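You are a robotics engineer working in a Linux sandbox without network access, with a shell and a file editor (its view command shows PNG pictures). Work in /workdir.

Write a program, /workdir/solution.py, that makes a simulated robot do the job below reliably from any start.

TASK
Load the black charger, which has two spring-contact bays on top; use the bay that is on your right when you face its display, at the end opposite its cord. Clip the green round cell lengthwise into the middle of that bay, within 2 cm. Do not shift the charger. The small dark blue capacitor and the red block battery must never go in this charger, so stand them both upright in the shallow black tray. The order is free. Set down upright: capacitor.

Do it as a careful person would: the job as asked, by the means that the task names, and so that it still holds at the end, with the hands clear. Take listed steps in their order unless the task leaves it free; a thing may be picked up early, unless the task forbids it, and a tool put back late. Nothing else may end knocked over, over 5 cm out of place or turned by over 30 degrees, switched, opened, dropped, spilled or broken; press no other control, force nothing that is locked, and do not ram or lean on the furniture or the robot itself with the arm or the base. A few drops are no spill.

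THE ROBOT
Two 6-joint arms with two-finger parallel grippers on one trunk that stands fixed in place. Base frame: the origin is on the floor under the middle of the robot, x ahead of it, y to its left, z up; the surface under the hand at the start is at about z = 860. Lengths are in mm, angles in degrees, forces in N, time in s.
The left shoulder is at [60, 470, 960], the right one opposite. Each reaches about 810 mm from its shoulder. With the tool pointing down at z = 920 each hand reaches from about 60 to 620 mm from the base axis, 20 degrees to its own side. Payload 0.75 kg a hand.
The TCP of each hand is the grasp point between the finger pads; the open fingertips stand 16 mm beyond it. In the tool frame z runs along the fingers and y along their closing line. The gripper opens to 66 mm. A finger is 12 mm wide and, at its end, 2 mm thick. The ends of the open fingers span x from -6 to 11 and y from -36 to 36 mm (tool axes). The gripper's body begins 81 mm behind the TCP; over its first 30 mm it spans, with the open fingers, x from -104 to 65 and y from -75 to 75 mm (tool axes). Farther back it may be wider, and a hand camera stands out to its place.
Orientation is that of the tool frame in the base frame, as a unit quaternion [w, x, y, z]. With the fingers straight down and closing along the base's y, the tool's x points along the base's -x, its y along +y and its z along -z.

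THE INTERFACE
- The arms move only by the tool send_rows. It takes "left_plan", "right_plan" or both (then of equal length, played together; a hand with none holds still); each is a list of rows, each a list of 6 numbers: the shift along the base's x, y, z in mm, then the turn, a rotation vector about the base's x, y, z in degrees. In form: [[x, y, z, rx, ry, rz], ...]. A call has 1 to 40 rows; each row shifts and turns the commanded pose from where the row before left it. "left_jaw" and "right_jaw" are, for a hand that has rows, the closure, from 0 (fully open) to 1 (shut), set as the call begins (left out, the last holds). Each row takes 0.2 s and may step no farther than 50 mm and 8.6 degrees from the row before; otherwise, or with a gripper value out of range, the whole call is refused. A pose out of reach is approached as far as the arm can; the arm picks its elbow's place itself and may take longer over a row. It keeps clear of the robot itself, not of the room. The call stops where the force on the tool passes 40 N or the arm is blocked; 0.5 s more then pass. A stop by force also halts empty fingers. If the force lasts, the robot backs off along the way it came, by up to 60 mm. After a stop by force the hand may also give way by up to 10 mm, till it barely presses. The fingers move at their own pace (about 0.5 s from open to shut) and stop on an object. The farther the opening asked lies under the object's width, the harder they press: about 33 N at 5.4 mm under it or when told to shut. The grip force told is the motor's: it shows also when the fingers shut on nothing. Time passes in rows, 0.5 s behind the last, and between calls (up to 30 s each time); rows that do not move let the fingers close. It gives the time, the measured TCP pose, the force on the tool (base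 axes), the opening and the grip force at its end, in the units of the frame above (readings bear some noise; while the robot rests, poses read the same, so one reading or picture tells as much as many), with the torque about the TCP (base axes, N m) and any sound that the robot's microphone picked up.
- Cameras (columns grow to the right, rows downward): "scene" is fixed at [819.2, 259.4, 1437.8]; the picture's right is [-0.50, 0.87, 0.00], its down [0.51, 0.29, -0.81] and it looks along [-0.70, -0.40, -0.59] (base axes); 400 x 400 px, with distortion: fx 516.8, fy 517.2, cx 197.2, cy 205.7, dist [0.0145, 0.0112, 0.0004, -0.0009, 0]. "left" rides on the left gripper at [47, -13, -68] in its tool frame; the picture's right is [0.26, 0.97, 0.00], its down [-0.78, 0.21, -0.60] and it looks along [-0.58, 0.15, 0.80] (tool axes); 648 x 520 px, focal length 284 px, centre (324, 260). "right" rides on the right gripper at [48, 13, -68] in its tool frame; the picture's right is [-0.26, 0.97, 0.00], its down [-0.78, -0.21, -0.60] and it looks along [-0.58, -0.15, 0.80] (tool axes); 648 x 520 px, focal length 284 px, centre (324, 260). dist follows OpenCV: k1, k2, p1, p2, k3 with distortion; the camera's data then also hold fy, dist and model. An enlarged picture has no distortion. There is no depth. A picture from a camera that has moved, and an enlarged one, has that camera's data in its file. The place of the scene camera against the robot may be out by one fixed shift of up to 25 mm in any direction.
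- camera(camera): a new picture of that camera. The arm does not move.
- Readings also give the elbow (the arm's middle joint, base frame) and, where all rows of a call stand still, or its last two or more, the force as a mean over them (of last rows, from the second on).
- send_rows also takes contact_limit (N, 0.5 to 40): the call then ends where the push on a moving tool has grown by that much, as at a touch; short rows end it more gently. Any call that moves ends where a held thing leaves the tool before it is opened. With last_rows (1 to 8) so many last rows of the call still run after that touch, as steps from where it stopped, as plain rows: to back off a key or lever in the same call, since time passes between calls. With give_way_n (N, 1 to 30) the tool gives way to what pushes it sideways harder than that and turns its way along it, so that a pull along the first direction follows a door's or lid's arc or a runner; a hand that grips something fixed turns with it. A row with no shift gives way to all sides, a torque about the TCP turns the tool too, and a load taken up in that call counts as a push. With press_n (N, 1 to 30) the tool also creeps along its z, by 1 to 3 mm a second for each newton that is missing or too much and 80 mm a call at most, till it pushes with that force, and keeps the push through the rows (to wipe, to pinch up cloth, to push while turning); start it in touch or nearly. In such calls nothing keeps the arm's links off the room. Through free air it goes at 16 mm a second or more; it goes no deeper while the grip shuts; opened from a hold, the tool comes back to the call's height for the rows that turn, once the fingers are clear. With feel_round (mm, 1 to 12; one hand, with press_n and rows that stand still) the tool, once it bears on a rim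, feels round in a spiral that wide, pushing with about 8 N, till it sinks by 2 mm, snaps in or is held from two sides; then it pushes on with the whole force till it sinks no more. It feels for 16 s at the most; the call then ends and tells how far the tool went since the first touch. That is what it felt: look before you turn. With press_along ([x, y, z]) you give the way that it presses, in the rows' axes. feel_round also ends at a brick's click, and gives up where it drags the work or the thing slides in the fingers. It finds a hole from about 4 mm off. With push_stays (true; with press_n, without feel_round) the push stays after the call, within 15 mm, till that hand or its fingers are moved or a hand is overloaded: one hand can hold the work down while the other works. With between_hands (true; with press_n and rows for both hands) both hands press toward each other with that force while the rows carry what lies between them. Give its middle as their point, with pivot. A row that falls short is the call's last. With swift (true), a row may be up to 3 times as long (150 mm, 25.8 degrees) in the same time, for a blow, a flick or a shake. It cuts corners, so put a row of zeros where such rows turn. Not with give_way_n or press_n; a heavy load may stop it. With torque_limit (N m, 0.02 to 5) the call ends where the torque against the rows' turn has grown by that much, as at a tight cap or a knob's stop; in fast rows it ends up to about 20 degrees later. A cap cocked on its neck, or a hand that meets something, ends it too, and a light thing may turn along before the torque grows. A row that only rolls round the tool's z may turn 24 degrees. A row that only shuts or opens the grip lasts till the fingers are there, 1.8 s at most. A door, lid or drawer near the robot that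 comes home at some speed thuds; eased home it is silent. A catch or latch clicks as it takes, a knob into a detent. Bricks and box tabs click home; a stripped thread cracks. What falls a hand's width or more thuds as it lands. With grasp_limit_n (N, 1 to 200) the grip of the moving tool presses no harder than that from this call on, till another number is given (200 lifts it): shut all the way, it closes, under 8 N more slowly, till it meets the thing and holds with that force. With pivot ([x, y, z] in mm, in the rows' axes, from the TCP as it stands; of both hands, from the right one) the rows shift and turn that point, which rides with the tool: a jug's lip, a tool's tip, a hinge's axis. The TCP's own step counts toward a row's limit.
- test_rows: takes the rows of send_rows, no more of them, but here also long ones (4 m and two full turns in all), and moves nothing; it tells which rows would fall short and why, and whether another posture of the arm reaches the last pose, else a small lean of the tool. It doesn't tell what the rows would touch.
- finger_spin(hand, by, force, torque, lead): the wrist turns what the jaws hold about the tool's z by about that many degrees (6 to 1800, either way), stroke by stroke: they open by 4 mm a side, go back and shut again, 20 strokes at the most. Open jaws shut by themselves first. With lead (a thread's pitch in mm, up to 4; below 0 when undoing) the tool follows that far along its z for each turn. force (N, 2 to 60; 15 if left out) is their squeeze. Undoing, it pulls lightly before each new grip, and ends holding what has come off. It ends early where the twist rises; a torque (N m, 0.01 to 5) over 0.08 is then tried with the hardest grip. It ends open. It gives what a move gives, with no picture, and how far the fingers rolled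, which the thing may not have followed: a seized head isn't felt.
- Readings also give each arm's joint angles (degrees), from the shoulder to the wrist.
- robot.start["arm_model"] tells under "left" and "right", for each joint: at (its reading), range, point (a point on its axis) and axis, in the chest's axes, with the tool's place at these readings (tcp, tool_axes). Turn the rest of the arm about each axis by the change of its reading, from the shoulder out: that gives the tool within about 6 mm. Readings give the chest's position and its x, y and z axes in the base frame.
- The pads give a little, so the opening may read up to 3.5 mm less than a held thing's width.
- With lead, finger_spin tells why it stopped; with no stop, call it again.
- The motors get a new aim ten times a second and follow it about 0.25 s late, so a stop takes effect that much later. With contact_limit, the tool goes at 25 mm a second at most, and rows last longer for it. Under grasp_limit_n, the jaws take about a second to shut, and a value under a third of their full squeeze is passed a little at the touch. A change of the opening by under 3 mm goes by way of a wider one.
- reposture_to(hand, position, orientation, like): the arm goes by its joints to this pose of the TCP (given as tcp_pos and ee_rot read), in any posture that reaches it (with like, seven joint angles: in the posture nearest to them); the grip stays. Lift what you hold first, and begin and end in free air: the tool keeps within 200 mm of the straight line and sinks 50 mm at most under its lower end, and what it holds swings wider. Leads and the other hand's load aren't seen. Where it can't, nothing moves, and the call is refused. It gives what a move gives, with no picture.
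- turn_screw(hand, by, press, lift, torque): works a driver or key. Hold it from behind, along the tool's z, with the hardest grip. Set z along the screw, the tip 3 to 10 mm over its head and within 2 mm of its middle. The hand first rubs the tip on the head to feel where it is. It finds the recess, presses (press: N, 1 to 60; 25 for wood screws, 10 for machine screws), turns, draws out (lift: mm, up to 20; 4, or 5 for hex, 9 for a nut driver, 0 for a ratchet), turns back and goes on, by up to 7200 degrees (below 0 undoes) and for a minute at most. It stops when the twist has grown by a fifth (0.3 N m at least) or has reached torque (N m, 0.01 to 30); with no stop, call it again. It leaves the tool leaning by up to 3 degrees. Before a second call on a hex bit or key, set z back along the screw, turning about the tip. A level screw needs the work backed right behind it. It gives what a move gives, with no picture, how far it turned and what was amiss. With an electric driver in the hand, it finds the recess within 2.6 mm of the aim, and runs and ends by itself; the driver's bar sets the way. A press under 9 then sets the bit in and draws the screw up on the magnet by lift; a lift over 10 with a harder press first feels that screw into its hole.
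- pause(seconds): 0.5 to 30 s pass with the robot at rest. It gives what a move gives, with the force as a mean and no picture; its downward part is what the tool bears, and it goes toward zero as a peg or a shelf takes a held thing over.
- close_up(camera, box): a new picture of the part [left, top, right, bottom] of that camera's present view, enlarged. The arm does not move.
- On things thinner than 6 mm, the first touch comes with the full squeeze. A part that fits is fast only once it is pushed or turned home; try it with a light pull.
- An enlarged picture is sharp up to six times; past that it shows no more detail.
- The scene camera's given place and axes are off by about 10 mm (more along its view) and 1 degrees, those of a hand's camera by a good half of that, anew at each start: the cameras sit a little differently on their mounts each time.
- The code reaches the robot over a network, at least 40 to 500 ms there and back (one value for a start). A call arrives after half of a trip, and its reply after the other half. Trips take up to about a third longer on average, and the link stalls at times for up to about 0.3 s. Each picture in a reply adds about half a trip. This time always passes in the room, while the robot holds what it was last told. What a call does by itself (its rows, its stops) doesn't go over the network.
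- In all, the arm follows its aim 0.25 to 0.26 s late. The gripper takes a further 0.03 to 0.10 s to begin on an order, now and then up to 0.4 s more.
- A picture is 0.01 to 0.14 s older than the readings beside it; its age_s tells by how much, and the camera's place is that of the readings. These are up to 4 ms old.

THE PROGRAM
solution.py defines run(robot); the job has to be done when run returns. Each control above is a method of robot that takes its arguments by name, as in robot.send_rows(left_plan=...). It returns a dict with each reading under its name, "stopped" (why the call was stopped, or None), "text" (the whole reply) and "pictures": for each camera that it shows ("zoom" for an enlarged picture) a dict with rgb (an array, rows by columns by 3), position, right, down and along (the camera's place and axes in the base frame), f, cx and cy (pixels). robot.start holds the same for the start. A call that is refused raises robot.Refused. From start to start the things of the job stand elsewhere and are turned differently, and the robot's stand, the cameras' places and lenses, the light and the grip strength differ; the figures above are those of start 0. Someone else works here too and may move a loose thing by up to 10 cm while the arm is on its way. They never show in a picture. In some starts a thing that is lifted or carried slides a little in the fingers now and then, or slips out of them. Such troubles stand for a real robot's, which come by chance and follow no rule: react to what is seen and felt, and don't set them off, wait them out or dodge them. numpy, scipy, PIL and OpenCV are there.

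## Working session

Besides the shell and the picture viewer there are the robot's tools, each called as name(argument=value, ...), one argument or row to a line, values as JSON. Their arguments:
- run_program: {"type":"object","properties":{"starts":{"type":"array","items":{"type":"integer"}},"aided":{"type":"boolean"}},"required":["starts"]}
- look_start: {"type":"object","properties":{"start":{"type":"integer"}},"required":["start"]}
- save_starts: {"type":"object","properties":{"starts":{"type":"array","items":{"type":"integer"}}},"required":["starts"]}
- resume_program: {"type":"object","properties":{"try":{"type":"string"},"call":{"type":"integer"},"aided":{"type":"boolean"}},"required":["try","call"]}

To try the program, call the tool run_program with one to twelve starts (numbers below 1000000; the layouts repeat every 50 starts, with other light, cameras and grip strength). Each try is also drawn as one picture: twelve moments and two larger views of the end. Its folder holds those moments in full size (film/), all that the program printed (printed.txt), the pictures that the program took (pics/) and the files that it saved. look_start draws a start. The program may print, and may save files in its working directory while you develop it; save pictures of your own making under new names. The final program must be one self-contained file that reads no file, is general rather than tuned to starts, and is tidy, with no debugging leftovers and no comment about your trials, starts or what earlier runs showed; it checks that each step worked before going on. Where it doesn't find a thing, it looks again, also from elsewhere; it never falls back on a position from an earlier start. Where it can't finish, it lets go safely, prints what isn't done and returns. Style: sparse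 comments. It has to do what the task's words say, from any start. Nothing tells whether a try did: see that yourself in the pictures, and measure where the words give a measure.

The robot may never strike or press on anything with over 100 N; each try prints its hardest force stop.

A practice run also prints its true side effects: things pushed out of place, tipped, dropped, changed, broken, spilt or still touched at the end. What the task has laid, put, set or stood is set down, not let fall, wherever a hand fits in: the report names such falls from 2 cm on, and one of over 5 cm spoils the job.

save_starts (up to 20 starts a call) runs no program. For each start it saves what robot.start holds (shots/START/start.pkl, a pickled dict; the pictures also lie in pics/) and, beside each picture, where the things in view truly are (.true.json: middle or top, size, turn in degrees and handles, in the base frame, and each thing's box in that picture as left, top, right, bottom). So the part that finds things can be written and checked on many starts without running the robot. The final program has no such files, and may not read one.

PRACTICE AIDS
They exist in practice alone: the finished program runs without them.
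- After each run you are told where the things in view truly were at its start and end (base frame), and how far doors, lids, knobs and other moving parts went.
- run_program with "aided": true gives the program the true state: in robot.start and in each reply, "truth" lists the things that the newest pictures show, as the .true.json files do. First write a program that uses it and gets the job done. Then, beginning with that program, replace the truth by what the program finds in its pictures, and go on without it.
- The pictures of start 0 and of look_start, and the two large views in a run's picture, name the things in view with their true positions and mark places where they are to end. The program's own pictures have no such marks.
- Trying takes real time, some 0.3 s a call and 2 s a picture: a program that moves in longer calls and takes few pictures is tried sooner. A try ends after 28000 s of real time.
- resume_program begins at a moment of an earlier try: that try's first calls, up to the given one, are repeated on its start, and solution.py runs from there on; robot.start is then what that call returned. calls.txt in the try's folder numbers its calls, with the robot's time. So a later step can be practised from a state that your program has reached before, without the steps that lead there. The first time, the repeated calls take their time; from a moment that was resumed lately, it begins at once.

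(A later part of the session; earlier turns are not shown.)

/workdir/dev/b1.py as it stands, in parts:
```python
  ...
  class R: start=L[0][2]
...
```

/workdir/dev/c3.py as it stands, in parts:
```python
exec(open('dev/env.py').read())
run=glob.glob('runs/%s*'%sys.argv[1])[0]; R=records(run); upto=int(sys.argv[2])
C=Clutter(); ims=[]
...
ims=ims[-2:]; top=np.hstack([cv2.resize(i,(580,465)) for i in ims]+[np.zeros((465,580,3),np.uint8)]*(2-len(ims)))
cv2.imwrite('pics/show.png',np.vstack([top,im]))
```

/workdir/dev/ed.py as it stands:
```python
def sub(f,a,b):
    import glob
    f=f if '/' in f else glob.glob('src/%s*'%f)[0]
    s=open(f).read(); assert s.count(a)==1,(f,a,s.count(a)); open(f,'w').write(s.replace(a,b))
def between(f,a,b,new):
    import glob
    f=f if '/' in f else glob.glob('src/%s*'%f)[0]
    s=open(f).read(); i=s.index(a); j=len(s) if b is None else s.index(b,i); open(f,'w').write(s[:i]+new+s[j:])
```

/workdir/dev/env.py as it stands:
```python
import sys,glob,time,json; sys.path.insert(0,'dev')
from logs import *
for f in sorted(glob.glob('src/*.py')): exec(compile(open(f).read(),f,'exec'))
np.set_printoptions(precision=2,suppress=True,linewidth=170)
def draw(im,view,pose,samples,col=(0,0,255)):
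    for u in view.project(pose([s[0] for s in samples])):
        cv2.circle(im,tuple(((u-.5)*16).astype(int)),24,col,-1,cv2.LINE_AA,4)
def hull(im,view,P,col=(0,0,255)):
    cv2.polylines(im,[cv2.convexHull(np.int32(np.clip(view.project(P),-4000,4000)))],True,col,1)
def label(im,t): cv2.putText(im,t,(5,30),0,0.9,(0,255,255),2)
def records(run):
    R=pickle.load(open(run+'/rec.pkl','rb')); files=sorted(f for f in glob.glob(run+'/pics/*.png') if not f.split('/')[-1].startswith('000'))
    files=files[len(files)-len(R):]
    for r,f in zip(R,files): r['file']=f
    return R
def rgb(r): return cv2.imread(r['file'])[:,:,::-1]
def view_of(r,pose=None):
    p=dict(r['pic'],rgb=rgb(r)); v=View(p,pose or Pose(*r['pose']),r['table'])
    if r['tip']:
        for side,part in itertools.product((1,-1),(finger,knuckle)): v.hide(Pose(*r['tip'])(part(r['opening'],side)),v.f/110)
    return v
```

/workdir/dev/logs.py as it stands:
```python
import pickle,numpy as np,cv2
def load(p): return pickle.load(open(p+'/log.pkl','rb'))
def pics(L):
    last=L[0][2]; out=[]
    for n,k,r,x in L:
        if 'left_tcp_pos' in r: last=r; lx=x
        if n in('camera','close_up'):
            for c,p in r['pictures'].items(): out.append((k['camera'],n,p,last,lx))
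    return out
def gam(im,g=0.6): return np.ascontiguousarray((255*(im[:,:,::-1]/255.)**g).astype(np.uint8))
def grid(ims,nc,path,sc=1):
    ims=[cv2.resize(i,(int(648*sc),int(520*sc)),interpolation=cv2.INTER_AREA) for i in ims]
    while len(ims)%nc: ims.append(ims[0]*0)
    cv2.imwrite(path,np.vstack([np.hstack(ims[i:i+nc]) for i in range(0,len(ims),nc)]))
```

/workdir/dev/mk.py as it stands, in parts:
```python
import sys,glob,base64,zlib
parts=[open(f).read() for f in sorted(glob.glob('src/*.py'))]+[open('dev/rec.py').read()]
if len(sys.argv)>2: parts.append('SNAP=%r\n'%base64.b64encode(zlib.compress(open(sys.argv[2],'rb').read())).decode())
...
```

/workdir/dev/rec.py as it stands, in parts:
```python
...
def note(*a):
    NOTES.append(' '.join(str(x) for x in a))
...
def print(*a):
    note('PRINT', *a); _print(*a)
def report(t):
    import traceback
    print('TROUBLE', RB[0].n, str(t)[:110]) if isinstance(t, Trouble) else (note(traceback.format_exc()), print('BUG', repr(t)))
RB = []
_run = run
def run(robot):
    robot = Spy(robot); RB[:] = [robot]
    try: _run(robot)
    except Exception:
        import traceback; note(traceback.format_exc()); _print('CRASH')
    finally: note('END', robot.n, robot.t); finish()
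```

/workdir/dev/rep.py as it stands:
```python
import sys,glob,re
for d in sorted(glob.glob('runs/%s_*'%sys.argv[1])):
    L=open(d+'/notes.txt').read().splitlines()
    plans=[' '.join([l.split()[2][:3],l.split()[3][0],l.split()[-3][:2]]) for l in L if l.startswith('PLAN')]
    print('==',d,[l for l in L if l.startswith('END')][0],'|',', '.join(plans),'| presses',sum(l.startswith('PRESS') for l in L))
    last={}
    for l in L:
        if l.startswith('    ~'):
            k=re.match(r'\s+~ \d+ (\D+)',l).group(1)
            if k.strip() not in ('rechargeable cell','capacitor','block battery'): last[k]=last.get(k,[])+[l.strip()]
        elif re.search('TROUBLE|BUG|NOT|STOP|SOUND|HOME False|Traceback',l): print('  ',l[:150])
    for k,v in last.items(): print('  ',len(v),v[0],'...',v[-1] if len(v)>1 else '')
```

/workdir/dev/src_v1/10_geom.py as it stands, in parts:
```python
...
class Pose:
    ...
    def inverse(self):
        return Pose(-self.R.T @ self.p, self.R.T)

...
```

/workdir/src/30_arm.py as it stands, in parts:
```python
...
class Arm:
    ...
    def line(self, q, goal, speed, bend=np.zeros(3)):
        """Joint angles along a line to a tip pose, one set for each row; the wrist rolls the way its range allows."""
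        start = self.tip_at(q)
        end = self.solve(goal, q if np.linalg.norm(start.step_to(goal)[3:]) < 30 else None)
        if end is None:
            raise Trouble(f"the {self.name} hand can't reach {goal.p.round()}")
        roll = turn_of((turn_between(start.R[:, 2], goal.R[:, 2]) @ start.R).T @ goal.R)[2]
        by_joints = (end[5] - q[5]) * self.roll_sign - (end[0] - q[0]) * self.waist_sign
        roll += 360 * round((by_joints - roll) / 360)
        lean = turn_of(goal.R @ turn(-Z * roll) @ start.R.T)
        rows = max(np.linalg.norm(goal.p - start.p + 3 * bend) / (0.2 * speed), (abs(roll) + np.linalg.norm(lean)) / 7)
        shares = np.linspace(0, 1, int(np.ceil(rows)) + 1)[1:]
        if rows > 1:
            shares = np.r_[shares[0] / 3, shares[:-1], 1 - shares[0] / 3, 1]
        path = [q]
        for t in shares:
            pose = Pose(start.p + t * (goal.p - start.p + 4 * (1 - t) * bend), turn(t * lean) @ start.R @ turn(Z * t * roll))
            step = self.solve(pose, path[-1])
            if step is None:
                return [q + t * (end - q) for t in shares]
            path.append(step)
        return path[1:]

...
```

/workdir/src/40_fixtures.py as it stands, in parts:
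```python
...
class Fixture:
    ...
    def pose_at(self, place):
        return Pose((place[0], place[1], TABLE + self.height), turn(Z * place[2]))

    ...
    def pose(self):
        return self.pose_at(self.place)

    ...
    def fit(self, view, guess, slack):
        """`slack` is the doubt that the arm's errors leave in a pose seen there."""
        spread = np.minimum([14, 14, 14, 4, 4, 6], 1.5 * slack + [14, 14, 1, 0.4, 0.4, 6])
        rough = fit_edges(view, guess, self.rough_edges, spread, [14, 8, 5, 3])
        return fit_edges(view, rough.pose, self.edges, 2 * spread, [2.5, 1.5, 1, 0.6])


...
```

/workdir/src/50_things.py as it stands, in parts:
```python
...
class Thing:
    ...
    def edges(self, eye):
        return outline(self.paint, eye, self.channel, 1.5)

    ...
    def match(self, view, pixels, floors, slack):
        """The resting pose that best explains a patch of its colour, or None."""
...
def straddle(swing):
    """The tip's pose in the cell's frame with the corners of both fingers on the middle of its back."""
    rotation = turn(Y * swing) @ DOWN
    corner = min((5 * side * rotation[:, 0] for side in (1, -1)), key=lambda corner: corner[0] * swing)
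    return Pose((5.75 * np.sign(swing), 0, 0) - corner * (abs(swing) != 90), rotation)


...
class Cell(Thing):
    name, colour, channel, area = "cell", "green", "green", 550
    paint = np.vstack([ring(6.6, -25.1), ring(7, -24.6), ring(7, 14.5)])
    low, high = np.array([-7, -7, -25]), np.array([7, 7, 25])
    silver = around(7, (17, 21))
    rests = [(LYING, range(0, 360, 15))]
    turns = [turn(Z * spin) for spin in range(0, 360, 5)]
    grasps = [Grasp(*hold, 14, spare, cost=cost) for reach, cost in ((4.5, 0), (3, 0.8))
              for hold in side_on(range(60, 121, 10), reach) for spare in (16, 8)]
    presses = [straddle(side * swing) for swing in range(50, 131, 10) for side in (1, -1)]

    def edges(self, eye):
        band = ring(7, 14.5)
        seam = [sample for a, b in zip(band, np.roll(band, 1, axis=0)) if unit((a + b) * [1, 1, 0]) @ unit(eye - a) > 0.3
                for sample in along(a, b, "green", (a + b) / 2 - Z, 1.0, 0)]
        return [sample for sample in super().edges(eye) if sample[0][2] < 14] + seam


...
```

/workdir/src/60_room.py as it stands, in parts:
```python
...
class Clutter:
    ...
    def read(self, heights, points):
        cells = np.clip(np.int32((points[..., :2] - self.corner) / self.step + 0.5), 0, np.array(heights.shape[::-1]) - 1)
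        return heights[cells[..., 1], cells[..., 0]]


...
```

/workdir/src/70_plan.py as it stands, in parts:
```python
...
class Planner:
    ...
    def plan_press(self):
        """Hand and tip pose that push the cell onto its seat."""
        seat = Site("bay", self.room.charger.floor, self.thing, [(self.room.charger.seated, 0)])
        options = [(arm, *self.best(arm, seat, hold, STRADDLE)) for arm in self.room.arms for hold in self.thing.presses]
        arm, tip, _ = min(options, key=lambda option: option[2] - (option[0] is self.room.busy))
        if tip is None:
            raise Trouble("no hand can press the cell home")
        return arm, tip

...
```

```bash
cd /workdir && python3 - <<'EOF'
exec(open('dev/ed.py').read())
sub('50',"presses = [straddle(","straddles = [straddle(")
sub('70',"self.thing.presses]","self.thing.straddles]")
sub('30',"shares = np.linspace(0, 1, int(np.ceil(rows)) + 1)[1:]","shares = np.linspace(0, 1, int(rows) + 2)[1:]")
sub('dev/rep.py',"k=re.match(r'\\s+~ \\d+ (\\D+)',l).group(1)","k=re.match(r'\\s+~ \\d+ (.+?) -?\\d+ -?\\d+ \\d+ yaw',l).group(1)")
sub('dev/rec.py',"(note(traceback.format_exc()), print('BUG', repr(t)))","(note(traceback.format_exc()), print('BUG', repr(t)), abort())")
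sub('dev/rec.py',"RB = []\n","RB = []\nclass Abort(BaseException): pass\ndef abort(): raise Abort()\n")
sub('dev/rec.py',"    try: _run(robot)\n","    try: _run(robot)\n    except Abort: pass\n")
EOF
python3 dev/rep.py 019 | grep -v "BUG\|Traceback\|NOT done" | cut -c1-200; grep -v "^ *File\|^Traceback\|^    [a-z~]*[^~ ]\|^     " runs/019_start7/notes.txt | awk '/^PLAN/{c++} c>=2 && c<=8' | grep -v "^settle" | cut -c1-165 | head -75
```

```text
== runs/019_start1 END 552 752.0 | bat l be, bat r tr, cap l be, cap r tr, cel l ba, cel l ba, cel l be, cel l ba, cel l be, cel l ba, cel l ba, cel l ba, cel l ba, cel l ba, cel l ba, cel l ba | pres
PLAN 82 battery right open 37.5 [317.1  -0.3 882.4] y0 p0 r0 tray cost 0.1
spot 86 right battery True [315.5  -0.2 881.1] z [0. 0. 1.] err [ 1.5 -0.2 -2.9]
spot 86 right capacitor False
spot 87 right cell True [374.    0.3 862.7] z [-0.  1.  0.] err [ 3.   0.3 -4.3]
spot 90 right battery True [316.1   0.7 881.2] z [ 0. -0.  1.] err [ 2.1  0.7 -2.8]
grip 94 16.9 20.5 [314.8   1.4 883.2] y0 p0 r0
hold 97 share 0.74 39 [1.7 0.5 1.1] z [-10.7   0.1 -56.3] err [ 2.3 -0.2  6.6] w 16.9
route 97 [315.    1.3 923.2] y0 p0 r0 > [ 351.5 -150.1  921.3] y0 p-10 r0 [38.9  9.4 -0. ]
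  STOP 98 stopped in row 9 (right hand): the held thing left the tool; the commanded pose is now the measured one
PRINT TROUBLE 98 the right hand was stopped: stopped in row 9 (right hand): the held thing left the tool; the commanded pose is
grip 100 8.0 0.1 [346.2 -20.6 929.6] y0 p-2 r1
spot 104 right battery True [344.1  -6.9 870.2] z [ 0.4 -0.9 -0. ] err [ 1.1  2.1 -2.8]
not yet 104 battery [-35.3 142.8 -11.8] [ 25.7 -51.2  -0.3] true [-37. 141.   2.] [860.0, 886.0]
PLAN 104 battery right open 26.5 [344.1  -6.9 864.2] y116 p0 r0 bench cost 20.5
spot 107 right battery True [344.2  -6.  871.3] z [ 0.4 -0.9 -0. ] err [ 1.2  3.  -1.7]
spot 108 right capacitor True [363.9 225.4 873.2] z [ 0. -0.  1.] err [-1.1  3.4 -1.8]
spot 109 right cell True [373.4   2.2 865.1] z [-0.  1.  0.] err [ 2.4  2.2 -1.9]
spot 112 right battery True [344.7  -6.3 871.4] z [ 0.4 -0.9  0. ] err [ 1.7  2.7 -1.6]
grip 115 16.6 20.6 [344.6  -6.5 864.4] y116 p0 r0
hold 118 share 0.95 54 [ 0.9  0.  -5.8] z [57.3 -0.  -0.1] err [ 1.6  2.5 -3.7] w 16.6
route 118 [344.3  -7.9 895.7] y115 p0 r0 > [304.5   0.8 895.4] y56 p0 r0 [ 0.  0. -0.]
hold 121 share 0.93 53 [ 0.8 -0.  -5.9] z [57.3  0.2  0.1] err [ 4.5  2.7 -2.9] w 16.6
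grip 124 26.6 0.1 [304.3  -0.2 863. ] y56 p0 r0
spot 128 right battery True [303.4  -0.1 870.4] z [-0.6 -0.8  0. ] err [ 4.4  2.9 -2.6]
not yet 128 battery [-75.9 150.3 -11.6] [-31.6 -47.8   0.1] true [-81. 147.   2.] [860.0, 886.0]
PLAN 128 battery right open 37.5 [302.2  -1.9 868.1] y56 p-39 r0 tray cost 8.6
spot 131 right battery True [307.3   2.  875.5] z [-0.6 -0.8 -0. ] err [8.3 5.  2.5]
spot 132 right capacitor True [375.6 232.2 874. ] z [-0.  0.  1.] err [10.6 10.2 -1. ]
spot 133 right cell True [379.7   4.8 869.5] z [-0.  1.  0.] err [8.7 4.8 2.5]
spot 136 right battery True [306.5   0.8 873.5] z [-0.6 -0.8 -0. ] err [7.5 3.8 0.5]
grip 143 16.6 20.7 [304.6  -0.7 870.2] y55 p-39 r0
hold 146 share 1.00 41 [-4.4 -0.  -0.2] z [ 44.7   0.3 -35.9] err [ 7.6  3.6 -0.9] w 16.6
PRINT TROUBLE 146 the right hand can't set the battery down as it holds it
route 147 [306.1  -1.7 908.4] y55 p-39 r0 > [283.7  -3.3 908.2] y86 p-38 r0 [-0.  0.  0.]
hold 150 share 1.00 41 [-3.3 -0.   1.3] z [ 42.2   0.3 -38.7] err [5.  5.9 0.2] w 16.6
grip 153 26.7 0.1 [283.8  -2.  872.8] y86 p-42 r0
spot 157 right battery True [284.6   2.7 877.2] z [-0.1 -1.  -0. ] err [6.6 6.7 4.2]
not yet 157 battery [-94.7 153.5  -4.8] [ -4.4 -57.1  -0.6] true [-102.  146.    2.] [860.0, 886.0]
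PLAN 157 battery right open 37.5 [284.4   0.8 875. ] y85 p-45 r0 tray cost 7.4
spot 160 right battery True [284.9   2.9 877.1] z [-0.1 -1.  -0. ] err [6.9 6.9 4.1]
spot 161 right capacitor False
spot 162 right cell True [380.    9.8 870.7] z [-0.  1.  0.] err [9.  9.8 3.7]
spot 165 right battery True [283.5   0.3 874.8] z [-0.1 -1.  -0. ] err [5.5 4.3 1.8]
grip 172 16.5 20.7 [283.3  -0.6 871.8] y86 p-45 r0
hold 175 share 1.00 38 [-3.9 -0.1 -0.1] z [ 41.2   1.4 -39.8] err [6.  4.9 1.4] w 16.5
route 175 [280.7  -0.7 918.7] y85 p-44 r0 > [ 416.4 -149.9  932.7] y151 p46 r1 [-0. -0.  0.]
learn 178 right tray share 0.98 53 miss [ 0.2 -1.6 -3.1 -0.3  0.9 -1.1] surprise 3.8 True [ 381.7 -150.2    0.6]
hold 180 share 0.97 38 [-4.3 -0.2  0.6] z [ 41.6   1.1 -39.4] err [ 2.8 -1.1 -4.7] w 16.5
grip 183 26.3 0.1 [ 415.9 -151.1  886.3] y151 p47 r0
learn 187 right tray share 1.00 96 miss [-0.2 -0.5 -2.4 -1.2  1.1 -0.9] surprise 4.7 True [ 381.7 -150.3    0.2]
spot 189 right battery True [ 412.7 -149.9  885.3] z [-0. -0.  1.] err [ 1.7 -0.9 -2.7]
ARRIVED 189 battery [31.   0.3  3.3] [-0.1 -0.  57.3] true [31.  1. 17.] [864.0, 912.0]
spot 190 right capacitor False
spot 192 scene capacitor True [361.1 203.9 871.7] z [ 0. -0.  1.] err [ -3.9 -18.1  -3.3]
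spot 197 left capacitor False
spot 200 left capacitor True [368.7 219.4 872.3] z [-0.  0.  1.] err [ 3.7 -2.6 -2.7]
not yet 200 capacitor [-11.8 369.7  -9.7] [-0.1  0.4 57.3] true [-15. 372.   4.] [860.0, 891.0]
PLAN 200 capacitor left open 35 [368.7 219.4 869.3] y4 p0 r0 bench cost 5.0
spot 203 left capacitor True [368.6 220.9 872.8] z [-0.  0.  1.] err [ 3.6 -1.1 -2.2]
spot 203 left battery False
spot 203 left cell False
spot 206 left capacitor True [368.6 221.4 870.9] z [-0.  0.  1.] err [ 3.6 -0.6 -4.1]
grip 209 14.9 20.7 [369.  221.1 866.7] y6 p0 r0
hold 212 share 0.95 35 [ 0.9  0.1 -3.4] z [  0.5  -0.2 -57.3] err [ 3.3  0.4 -5.1] w 14.9
route 212 [369.2 220.4 887. ] y6 p0 r0 > [284.9   0.1 886.8] y10 p0 r0 [-0.  0.  0.]
hold 215 share 0.95 35 [ 1.4 -0.1 -4.6] z [  0.9  -0.2 -57.3] err [ 1.2 -0.7 -4.3] w 14.9
grip 218 24.5 0.0 [285.5   0.2 863.1] y10 p1 r0
spot 222 left capacitor True [284.    0.3 871.7] z [-0.  0.  1.] err [ 2.  -1.7 -3.3]
not yet 222 capacitor [-97.2 150.9 -10.3] [-0.1  0.4 57.3] true [-98. 152.   4.] [860.0, 891.0]
PLAN 222 capacitor right open 35 [284.    0.3 868.7] y2 p0 r0 tray cost 0.9
spot 226 right capacitor True [284.2   2.3 872.2] z [-0. -0.  1.] err [ 2.2  0.3 -2.8]
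spot 226 right battery False
spot 227 right cell True [374.4   0.6 865.3] z [ 0.  1. -0.] err [ 3.4  0.6 -1.7]
spot 230 right capacitor True [283.9   2.4 872.6] z [ 0. -0.  1.] err [ 1.9  0.4 -2.4]
grip 233 14.5 20.7 [283.9   2.  869.7] y5 p0 r0Traceback (most recent call last):
  File "/workdir/dev/rep.py", line 9, in <module>
    k=re.match(r'\s+~ \d+ (.+?) -?\d+ -?\d+ \d+ yaw',l).group(1)
      ^^^^^^^^^^^^^^^^^^^^^^^^^^^^^^^^^^^^^^^^^^^^^^^^^^^^^^^
AttributeError: 'NoneType' object has no attribute 'group'
```

```bash
cd /workdir && sed -i "s/if l.startswith('    ~'):/if re.match(r'    ~ \\\\d+ ',l):/" dev/rep.py; python3 dev/rep.py 019 | grep -v "BUG\|Traceback\|NOT done" | cut -c1-170; grep -v "^ *File\|^Traceback\|^     \|^    [a-z]" runs/019_start9/notes.txt | awk '$2>270 && $2<303' | grep -v "^settle" | cut -c1-165 | head -40; for f in runs/019_*/notes.txt; do awk '/^route/{ if ($0 ~ / (9[7-9][0-9]|10[0-9][0-9])\.[0-9]* *\] y/) print FILENAME, $0}' $f | cut -c1-150; done
```

```text
== runs/019_start1 END 552 752.0 | bat l be, bat r tr, cap l be, cap r tr, cel l ba, cel l ba, cel l be, cel l ba, cel l be, cel l ba, cel l ba, cel l ba, cel l ba, cel l
   13 ~ 212 CHARGER 480 49 883 yaw 0.0 tilt 0 ... ~ 544 CHARGER 475 51 883 yaw 0.0 tilt 0
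== runs/019_start2 END 512 662.5 | bat l be, bat r tr, cap l be, cap r tr, cel l ba, cel l ba, cel l ba, cel l ba, cel l be, cel l ba, cel l be, cel l ba, cel l be, cel l
   PRINT TROUBLE 291 the cell never showed twice in the same place
   PRINT TROUBLE 506 no hand has a safe way to move the cell
   8 ~ 334 CHARGER 430 48 883 yaw 2.0 tilt 0 ... ~ 484 CHARGER 432 44 883 yaw 2.0 tilt 0
== runs/019_start4 END 603 870.5 | bat l be, bat r tr, cap l be, cap r tr, cel l ba, cel l ba, cel l ba, cel l be, cel l ba, cel l be, cel l ba, cel l be, cel l ba, cel l
   PRINT TROUBLE 439 the cell never showed twice in the same place
   PRINT TROUBLE 592 the cell never showed twice in the same place
   PRINT TROUBLE 597 no hand has a safe way to move the cell
   9 ~ 212 CHARGER 479 50 883 yaw 0.0 tilt 0 ... ~ 492 CHARGER 475 53 883 yaw -1.0 tilt 0
== runs/019_start5 END 431 601.5 | bat l be, bat r tr, cap l be, cap r tr, cel r ba, cel r ba, cel r ba, cel r ba, cel l ba | presses 0
   PRINT TROUBLE 410 no hand has a safe way to move the cell
   4 ~ 311 CHARGER 430 0 883 yaw -1.0 tilt 0 ... ~ 361 CHARGER 431 -2 883 yaw -1.0 tilt 0
== runs/019_start6 END 471 668.8 | bat l be, bat r tr, cap l be, cap r tr, cel r ba, cel r ba, cel l ba, cel r be, cel r ba, cel l ba, cel r ba | presses 0
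   7 ~ 294 CHARGER 430 -1 883 yaw 0.0 tilt 0 ... ~ 453 CHARGER 430 -1 883 yaw -1.0 tilt 0
== runs/019_start7 END 409 606.5 | bat l be, bat r tr, bat r be, bat r tr, bat r tr, cap l be, cap r tr, cel l ba, cel l ba, cel l ba, cel l ba, cel l ba, cel l ba, cel l
     STOP 98 stopped in row 9 (right hand): the held thing left the tool; the commanded pose is now the measured one
   PRINT TROUBLE 98 the right hand was stopped: stopped in row 9 (right hand): the held thing left the tool; the commanded pose is
   PRINT TROUBLE 146 the right hand can't set the battery down as it holds it
   PRINT TROUBLE 369 the cell never showed twice in the same place
   2 ~ 297 CHARGER 430 100 883 yaw -2.0 tilt 0 ... ~ 387 CHARGER 428 99 883 yaw 1.0 tilt 0
== runs/019_start8 END 368 548.8 | bat l be, bat r tr, cap l be, cap r tr, cel l ba, cel l ba | presses 0
   PRINT TROUBLE 214 no hand has a safe way to move the cell
   PRINT TROUBLE 311 no hand has a safe way to move the cell
   PRINT TROUBLE 347 no hand has a safe way to move the cell
== runs/019_start9 END 310 462.2 | bat l be, bat r tr, bat r tr, cap l be, cap r tr, cap r tr, cel r ba, cel l ba, cel l be, cel l ba, cel l ba | presses 0
   PRINT TROUBLE 233 no hand has a safe way to move the cell
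   1 ~ 107 TRAY 431 -250 871 yaw 0.0 tilt 0 ... 
   2 ~ 283 CHARGER 481 0 883 yaw -1.0 tilt 0 ... ~ 284 CHARGER 481 0 883 yaw 0.0 tilt 0
spot 274 left cell True [515.   13.  908.5] z [-0.   1.  -0.2] err [16.  12.  -0.5]
spot 274 left battery False
spot 274 left capacitor False
PLAN 274 cell left open 30 [515.   12.7 908.1] y91 p39 r0 bay cost 10.0
spot 277 left cell True [515.5  13.7 909.2] z [-0.   1.  -0.2] err [16.5 12.7  0.2]
spot 277 left battery False
spot 277 left capacitor False
spot 280 left cell True [515.3  13.5 908.7] z [-0.   1.  -0.1] err [16.3 12.5 -0.3]
    ~ 283 CHARGER 481 0 883 yaw -1.0 tilt 0
grip 283 12.9 28.5 [516.3  11.4 908.4] y91 p38 r2
    ~ 284 CHARGER 481 0 883 yaw 0.0 tilt 0
hold 286 share 1.00 57 [-1.1  0.   0.6] z [-51.2   0.2 -25.8] err [16.2 12.  -2. ] w 12.9
route 286 [511.8  15.  931.4] y92 p38 r2 > [486.3   8.3 927.1] y89 p26 r-5 [-0.  0.  0.]
learn 295 left charger share 0.95 39 miss [27.9  2.3 -0.3 -0.1  0.1 -2. ] surprise 214.7 False [468.8   9.5   2.3]
learn 299 left charger share 0.91 91 miss [27.6  2.1  0.1 -0.   0.1 -2. ] surprise 0.1 True [496.3  11.6   0.3]
hold 301 share 1.00 57 [-1.4  0.2  1.1] z [-50.8  -0.2 -26.5] err [16.   9.9 -1.7] w 12.6
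route 301 [ 418.    61.2 1031.8] y-60 p-19 r3 > [513.3  10.2 925.1] y85 p27 r-10 [-0. -0.  0.]
route 302 [ 417.9   62.  1032.7] y-61 p-19 r4 > [299.8  -0.7 887.2] y60 p27 r0 [-0.  0.  0.]
runs/019_start4/notes.txt route 396 [ 426.2   74.4 1024.6] y1 p-14 r-13 > [496.4  47.6 919.4] y-91 p-20 r4 [-0. -0.  0.]
runs/019_start7/notes.txt route 400 [ 395.8  116.4 1040.1] y0 p-7 r-7 > [445.  100.3 918.6] y90 p2 r0 [-0. -0.  0.]
runs/019_start7/notes.txt route 401 [ 395.2  116.8 1040.2] y0 p-7 r-7 > [283.5  -0.5 880.7] y30 p2 r0 [-0.  0.  0.]
runs/019_start7/notes.txt route 402 [ 395.1  116.9 1040.4] y0 p-7 r-7 > [283.5  -0.5 880.7] y30 p2 r0 [-0.  0.  0.]
runs/019_start7/notes.txt route 403 [ 394.9  117.  1040.6] y0 p-7 r-7 > [283.5  -0.5 880.7] y30 p2 r0 [-0.  0.  0.]
runs/019_start7/notes.txt route 404 [ 394.6  116.8 1041. ] y0 p-7 r-7 > [283.5  -0.5 880.7] y30 p2 r0 [-0.  0.  0.]
runs/019_start7/notes.txt route 405 [ 394.5  116.9 1041.3] y0 p-7 r-7 > [283.5  -0.5 880.7] y30 p2 r0 [-0.  0.  0.]
runs/019_start7/notes.txt route 406 [ 394.4  116.9 1041.5] y0 p-7 r-7 > [283.5  -0.5 880.7] y30 p2 r0 [-0.  0.  0.]
runs/019_start7/notes.txt route 407 [ 394.5  117.1 1041.8] y0 p-7 r-7 > [283.5  -0.5 880.7] y30 p2 r0 [-0.  0.  0.]
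runs/019_start7/notes.txt route 408 [ 394.4  117.1 1042.1] y0 p-7 r-7 > [283.5  -0.5 880.7] y30 p2 r0 [-0.  0.  0.]
runs/019_start7/notes.txt route 409 [ 394.2  117.2 1042.6] y0 p-7 r-7 > [283.5  -0.5 880.7] y30 p2 r0 [-0.  0.  0.]
runs/019_start9/notes.txt route 301 [ 418.    61.2 1031.8] y-60 p-19 r3 > [513.3  10.2 925.1] y85 p27 r-10 [-0. -0.  0.]
runs/019_start9/notes.txt route 302 [ 417.9   62.  1032.7] y-61 p-19 r4 > [299.8  -0.7 887.2] y60 p27 r0 [-0.  0.  0.]
runs/019_start9/notes.txt route 303 [ 417.9   62.2 1033. ] y-61 p-19 r4 > [299.8  -0.7 887.2] y60 p27 r0 [-0.  0.  0.]
runs/019_start9/notes.txt route 304 [ 417.8   62.3 1033.2] y-61 p-19 r4 > [299.8  -0.7 887.2] y60 p27 r0 [-0.  0.  0.]
runs/019_start9/notes.txt route 305 [ 417.8   62.3 1033.5] y-61 p-20 r4 > [299.8  -0.7 887.2] y60 p27 r0 [-0.  0.  0.]
runs/019_start9/notes.txt route 306 [ 417.8   62.6 1033.8] y-61 p-20 r4 > [299.8  -0.7 887.2] y60 p27 r0 [-0.  0.  0.]
runs/019_start9/notes.txt route 307 [ 417.8   62.7 1034.2] y-61 p-20 r4 > [299.8  -0.7 887.2] y60 p27 r0 [-0.  0.  0.]
runs/019_start9/notes.txt route 308 [ 417.9   62.7 1034.5] y-61 p-20 r4 > [299.8  -0.7 887.2] y60 p27 r0 [-0.  0.  0.]
runs/019_start9/notes.txt route 309 [ 417.9   62.7 1034.9] y-61 p-20 r4 > [299.8  -0.7 887.2] y60 p27 r0 [-0.  0.  0.]
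runs/019_start9/notes.txt route 310 [ 417.8   62.8 1035.3] y-61 p-20 r3 > [299.8  -0.7 887.2] y60 p27 r0 [-0.  0.  0.]
```

```bash
cd /workdir && grep -E "^learn|^PLAN|TROUBLE" runs/019_start9/notes.txt | cut -c1-150; for s in 1 2 4 5 6 7 8; do echo $s; grep "^learn" runs/019_start$s/notes.txt | awk '{for(i=1;i<=NF;i++) if($i=="surprise") s=$(i+1); if (s>15) print}' | cut -c1-150 | head -5; done
```

```text
learn 9 left charger share 0.90 149 miss [474.6   4.5  -1.1  -1.9   4.1   2.1] surprise 2.1 True [493.8  10.1   0.5]
learn 12 left charger share 0.98 141 miss [ 0.2 -0.4 -0.2 -0.2  0.1  0. ] surprise 0.4 True [493.6  10.3   0.3]
learn 15 left charger share 0.88 144 miss [ 0.2 -0.3 -0.1 -0.3  0.3  0. ] surprise 1.0 True [494.6  11.1   0.5]
learn 19 left tray share 0.82 106 miss [ 448.6 -239.     2.1   -1.1    0.3    0.1] surprise 3.7 True [ 448.2 -238.8    0. ]
learn 28 right tray share 0.64 65 miss [ -1.  -12.3   0.4   0.    0.9  -2.9] surprise 1.3 True [ 446.7 -240.3   -0.4]
learn 31 right tray share 0.69 75 miss [6.  1.7 1.  0.8 0.5 0.1] surprise 5.4 True [ 451.6 -237.9    0.3]
learn 34 right tray share 0.69 68 miss [ 2.8  2.1 -0.2  0.8 -0.5 -0.1] surprise 2.1 True [ 451.8 -237.8    0.4]
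learn 37 right charger share 0.85 158 miss [-25.9  -0.6   1.3   1.1   0.3  -0. ] surprise 1.6 True [469.8  11.4   0.9]
PLAN 53 battery left open 46 [436.9 224.  879.9] y2 p0 r0 bench cost 8.2
PLAN 79 battery right open 37.5 [301.5  41.5 884. ] y-89 p15 r1 tray cost 1.4
PLAN 84 battery right open 46 [276.   39.  883.1] y0 p-13 r0 tray cost 1.5
learn 102 right tray share 0.70 39 miss [ 0.  -0.5 -0.3  0.  -0.2  0.1] surprise 0.2 True [ 451.4 -238.3    1. ]
learn 111 right tray share 0.99 89 miss [-25.4  -1.   -0.8  -0.2   0.   -0. ] surprise 0.3 True [ 426.5 -239.     1. ]
PLAN 120 capacitor left open 35 [472.9 137.3 869.2] y11 p0 r0 bench cost 7.7
PLAN 142 capacitor right open 35 [319.4  -0.8 869.3] y-1 p0 r0 tray cost 3.0
PLAN 146 capacitor right open 35 [292.2  -1.5 869.1] y-1 p0 r0 tray cost 3.0
learn 161 right tray share 1.00 40 miss [ 0.   0.8 -1.4  0.  -0.1  0.1] surprise 1.1 True [ 425.9 -239.1    1.2]
learn 170 right tray share 1.00 64 miss [ 0.5  0.1 -0.9  0.1  0.   0.1] surprise 0.5 True [ 425.8 -239.2    1.2]
PLAN 178 cell right open 30 [ 384.7 -109.   862.7] y91 p-30 r0 bay cost 5.6
learn 196 right charger share 1.00 70 miss [-0.9  1.6 -1.3 -0.  -0.4  0.2] surprise 3.3 True [468.8  10.9   1.5]
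learn 205 right charger share 0.84 111 miss [ 0.8  1.6  0.5  0.1 -0.1  0. ] surprise 6.8 True [468.1  12.1   1.6]
learn 210 right charger share 0.84 112 miss [ 0.1  0.6 -0.3 -0.2  0.1  0.1] surprise 1.2 True [468.2  12.3   1.7]
learn 215 right charger share 0.83 111 miss [ 0.1  0.2  0.  -0.1  0.2  0.1] surprise 0.2 True [468.3  12.4   1.7]
learn 220 right charger share 0.85 112 miss [ 0.3  0.1 -0.2 -0.1  0.   0. ] surprise 0.8 True [468.3  12.4   1.8]
PLAN 222 cell left open 30 [487.5  10.4 907.6] y-90 p-42 r2 bay cost 6.1
PLAN 228 cell left open 22 [515.2   2.4 908.1] y-87 p-32 r3 bench cost 19.8
PRINT TROUBLE 233 no hand has a safe way to move the cell
learn 238 left charger share 0.88 107 miss [28.6 -0.5 -1.6  0.1 -0.1 -0.5] surprise 2.2 True [497.   12.1   0.8]
learn 244 right tray share 0.88 80 miss [ 1.3  0.2 -0.9  0.   1.2  0.3] surprise 2.8 True [ 426.  -239.1    1.6]
learn 248 right tray share 0.90 82 miss [ 0.6 -0.3 -1.   0.   1.2  0.2] surprise 2.4 True [ 425.9 -239.3    1.7]
learn 253 right charger share 0.81 114 miss [-28.8  -1.5   1.4   0.4   0.8   1.1] surprise 7.4 True [468.3   9.7   2.1]
learn 258 right charger share 0.85 119 miss [ 0.3  0.5  0.7  0.3  0.3 -0. ] surprise 3.7 True [468.5   9.7   2.2]
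learn 263 right charger share 0.86 120 miss [0.3 0.2 0.6 0.3 0.2 0.1] surprise 2.7 True [468.7   9.6   2.3]
learn 268 right charger share 0.86 120 miss [0.2 0.1 0.3 0.2 0.1 0.1] surprise 1.1 True [468.8   9.5   2.3]
PLAN 270 cell left open 30 [488.7  10.7 906.5] y90 p32 r-2 bay cost 6.8
PLAN 274 cell left open 30 [515.   12.7 908.1] y91 p39 r0 bay cost 10.0
learn 295 left charger share 0.95 39 miss [27.9  2.3 -0.3 -0.1  0.1 -2. ] surprise 214.7 False [468.8   9.5   2.3]
learn 299 left charger share 0.91 91 miss [27.6  2.1  0.1 -0.   0.1 -2. ] surprise 0.1 True [496.3  11.6   0.3]
1
learn 251 left charger share 0.96 71 miss [ 1.1  0.8  2.  -0.  -0.5  0.7] surprise 26.6 True [477.5  44.8  -1. ]
learn 469 left charger share 0.93 154 miss [-0.7  2.1  0.7  0.1  0.2 -0.2] surprise 18.3 True [474.6  45.6  -0.4]
2
learn 422 left charger share 0.96 112 miss [ 1.6 -1.2 -0.4  0.  -0.1 -0.2] surprise 17.6 True [435.3  46.1   1. ]
learn 432 left charger share 0.83 134 miss [ 1.1 -1.  -1.1  0.1 -0.1 -0.4] surprise 18.0 True [435.3  46.2   0.9]
4
learn 250 left charger share 0.98 63 miss [-1.7  1.8 -0.2  0.  -0.2  0.2] surprise 20.1 True [480.4  45.1  -0.2]
learn 260 left charger share 0.99 132 miss [-1.6  1.   0.2 -0.   0.   0. ] surprise 17.8 True [481.1  44.5  -0.2]
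learn 276 left charger share 0.92 153 miss [-2.3  1.5  0.4  0.3  0.2  0.4] surprise 36.7 True [481.2  45.2  -0. ]
learn 314 left charger share 1.00 68 miss [-2.3  1.   0.4 -0.3  0.   0.8] surprise 26.7 True [480.8  47.9  -0.6]
learn 323 left charger share 0.90 112 miss [-1.4  0.1 -0.7 -0.4 -0.1  0.7] surprise 18.8 True [481.1  47.9  -0.6]
5
learn 366 right charger share 1.00 53 miss [ 0.9 -1.3 -0.2 -0.1  0.1 -0.7] surprise 17.0 True [433.5  -6.8  -0.6]
learn 375 right charger share 0.77 107 miss [ 0.6 -1.6 -0.1  0.1  0.3 -0.6] surprise 21.1 True [433.6  -7.   -0.7]
learn 380 right charger share 0.79 109 miss [ 0.7 -1.6 -0.   0.1  0.3 -0.5] surprise 20.3 True [433.6  -7.1  -0.8]
learn 385 right charger share 0.80 109 miss [ 0.6 -1.4  0.2  0.1  0.2 -0.4] surprise 15.3 True [433.6  -7.2  -0.8]
6
learn 354 right charger share 0.92 152 miss [-1.6 -1.7 -0.   0.1  0.2 -0.2] surprise 28.8 True [439.9   1.3   0.1]
learn 463 right charger share 0.99 132 miss [-0.5 -2.6 -0.6 -0.1 -0.5 -0.1] surprise 23.9 True [440.4   0.9  -0.9]
7
learn 37 right charger share 0.93 155 miss [-6.6  1.   4.1  0.4 -1.   0.2] surprise 17.1 True [433.3 101.2   0.8]
learn 303 left charger share 0.88 51 miss [-0.  -0.1 -0.4 -0.4 -0.3 -2.1] surprise 39.8 True [428.4 103.8   0. ]
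learn 393 left charger share 0.83 50 miss [-1.7 -1.2  0.  -0.3 -0.3  2.9] surprise 79.4 False [429.  103.3  -2.1]
learn 394 left charger share 0.83 50 miss [-1.8 -1.1  0.1 -0.4 -0.6  2.9] surprise 92.4 False [429.  103.3  -2.1]
8
```

```bash
cd /workdir && cat > dev/c4.py <<'EOF'
exec(open('dev/env.py').read())
run=glob.glob('runs/%s*'%sys.argv[1])[0]; R={r['n']:r for r in records(run)}; ns=sorted(R)
F={'t':Tray,'c':Charger}[sys.argv[2]](); sl={'t':slice(27,30),'c':slice(24,27)}[sys.argv[2]]
ims=[]
for n in map(int,sys.argv[3:]):
    v=view_of(R[n]); im=gam(rgb(R[n]),0.7); place=R[ns[ns.index(n)+1]]['state'][sl]; pose=F.pose_at(place)
    f=F.fit(v,pose,np.array([3,3,3,1,1,1])); print(n,place,f.pose.p,f.share,f.count)
    draw(im,v,f.pose,F.edges(f.pose.inverse()(v.pose.p))); label(im,str(n)); ims.append(im)
grid(ims,3 if len(ims)>4 else 2,'pics/show.png',0.75 if len(ims)>4 else 1)
EOF
python3 dev/c4.py 019_start9 t 28 31 34 102
```

```text
28 [ 446.74 -240.35   -0.38] [ 447.23 -251.15  882.42] 0.6372549019607843 65
31 [ 451.64 -237.89    0.28] [ 452.73 -238.64  883.  ] 0.6944444444444444 75
34 [ 451.81 -237.8     0.41] [ 454.44 -235.76  881.82] 0.7040816326530612 69
102 [ 451.44 -238.3     0.96] [ 424.91 -239.47  881.59] 1.0 59
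```

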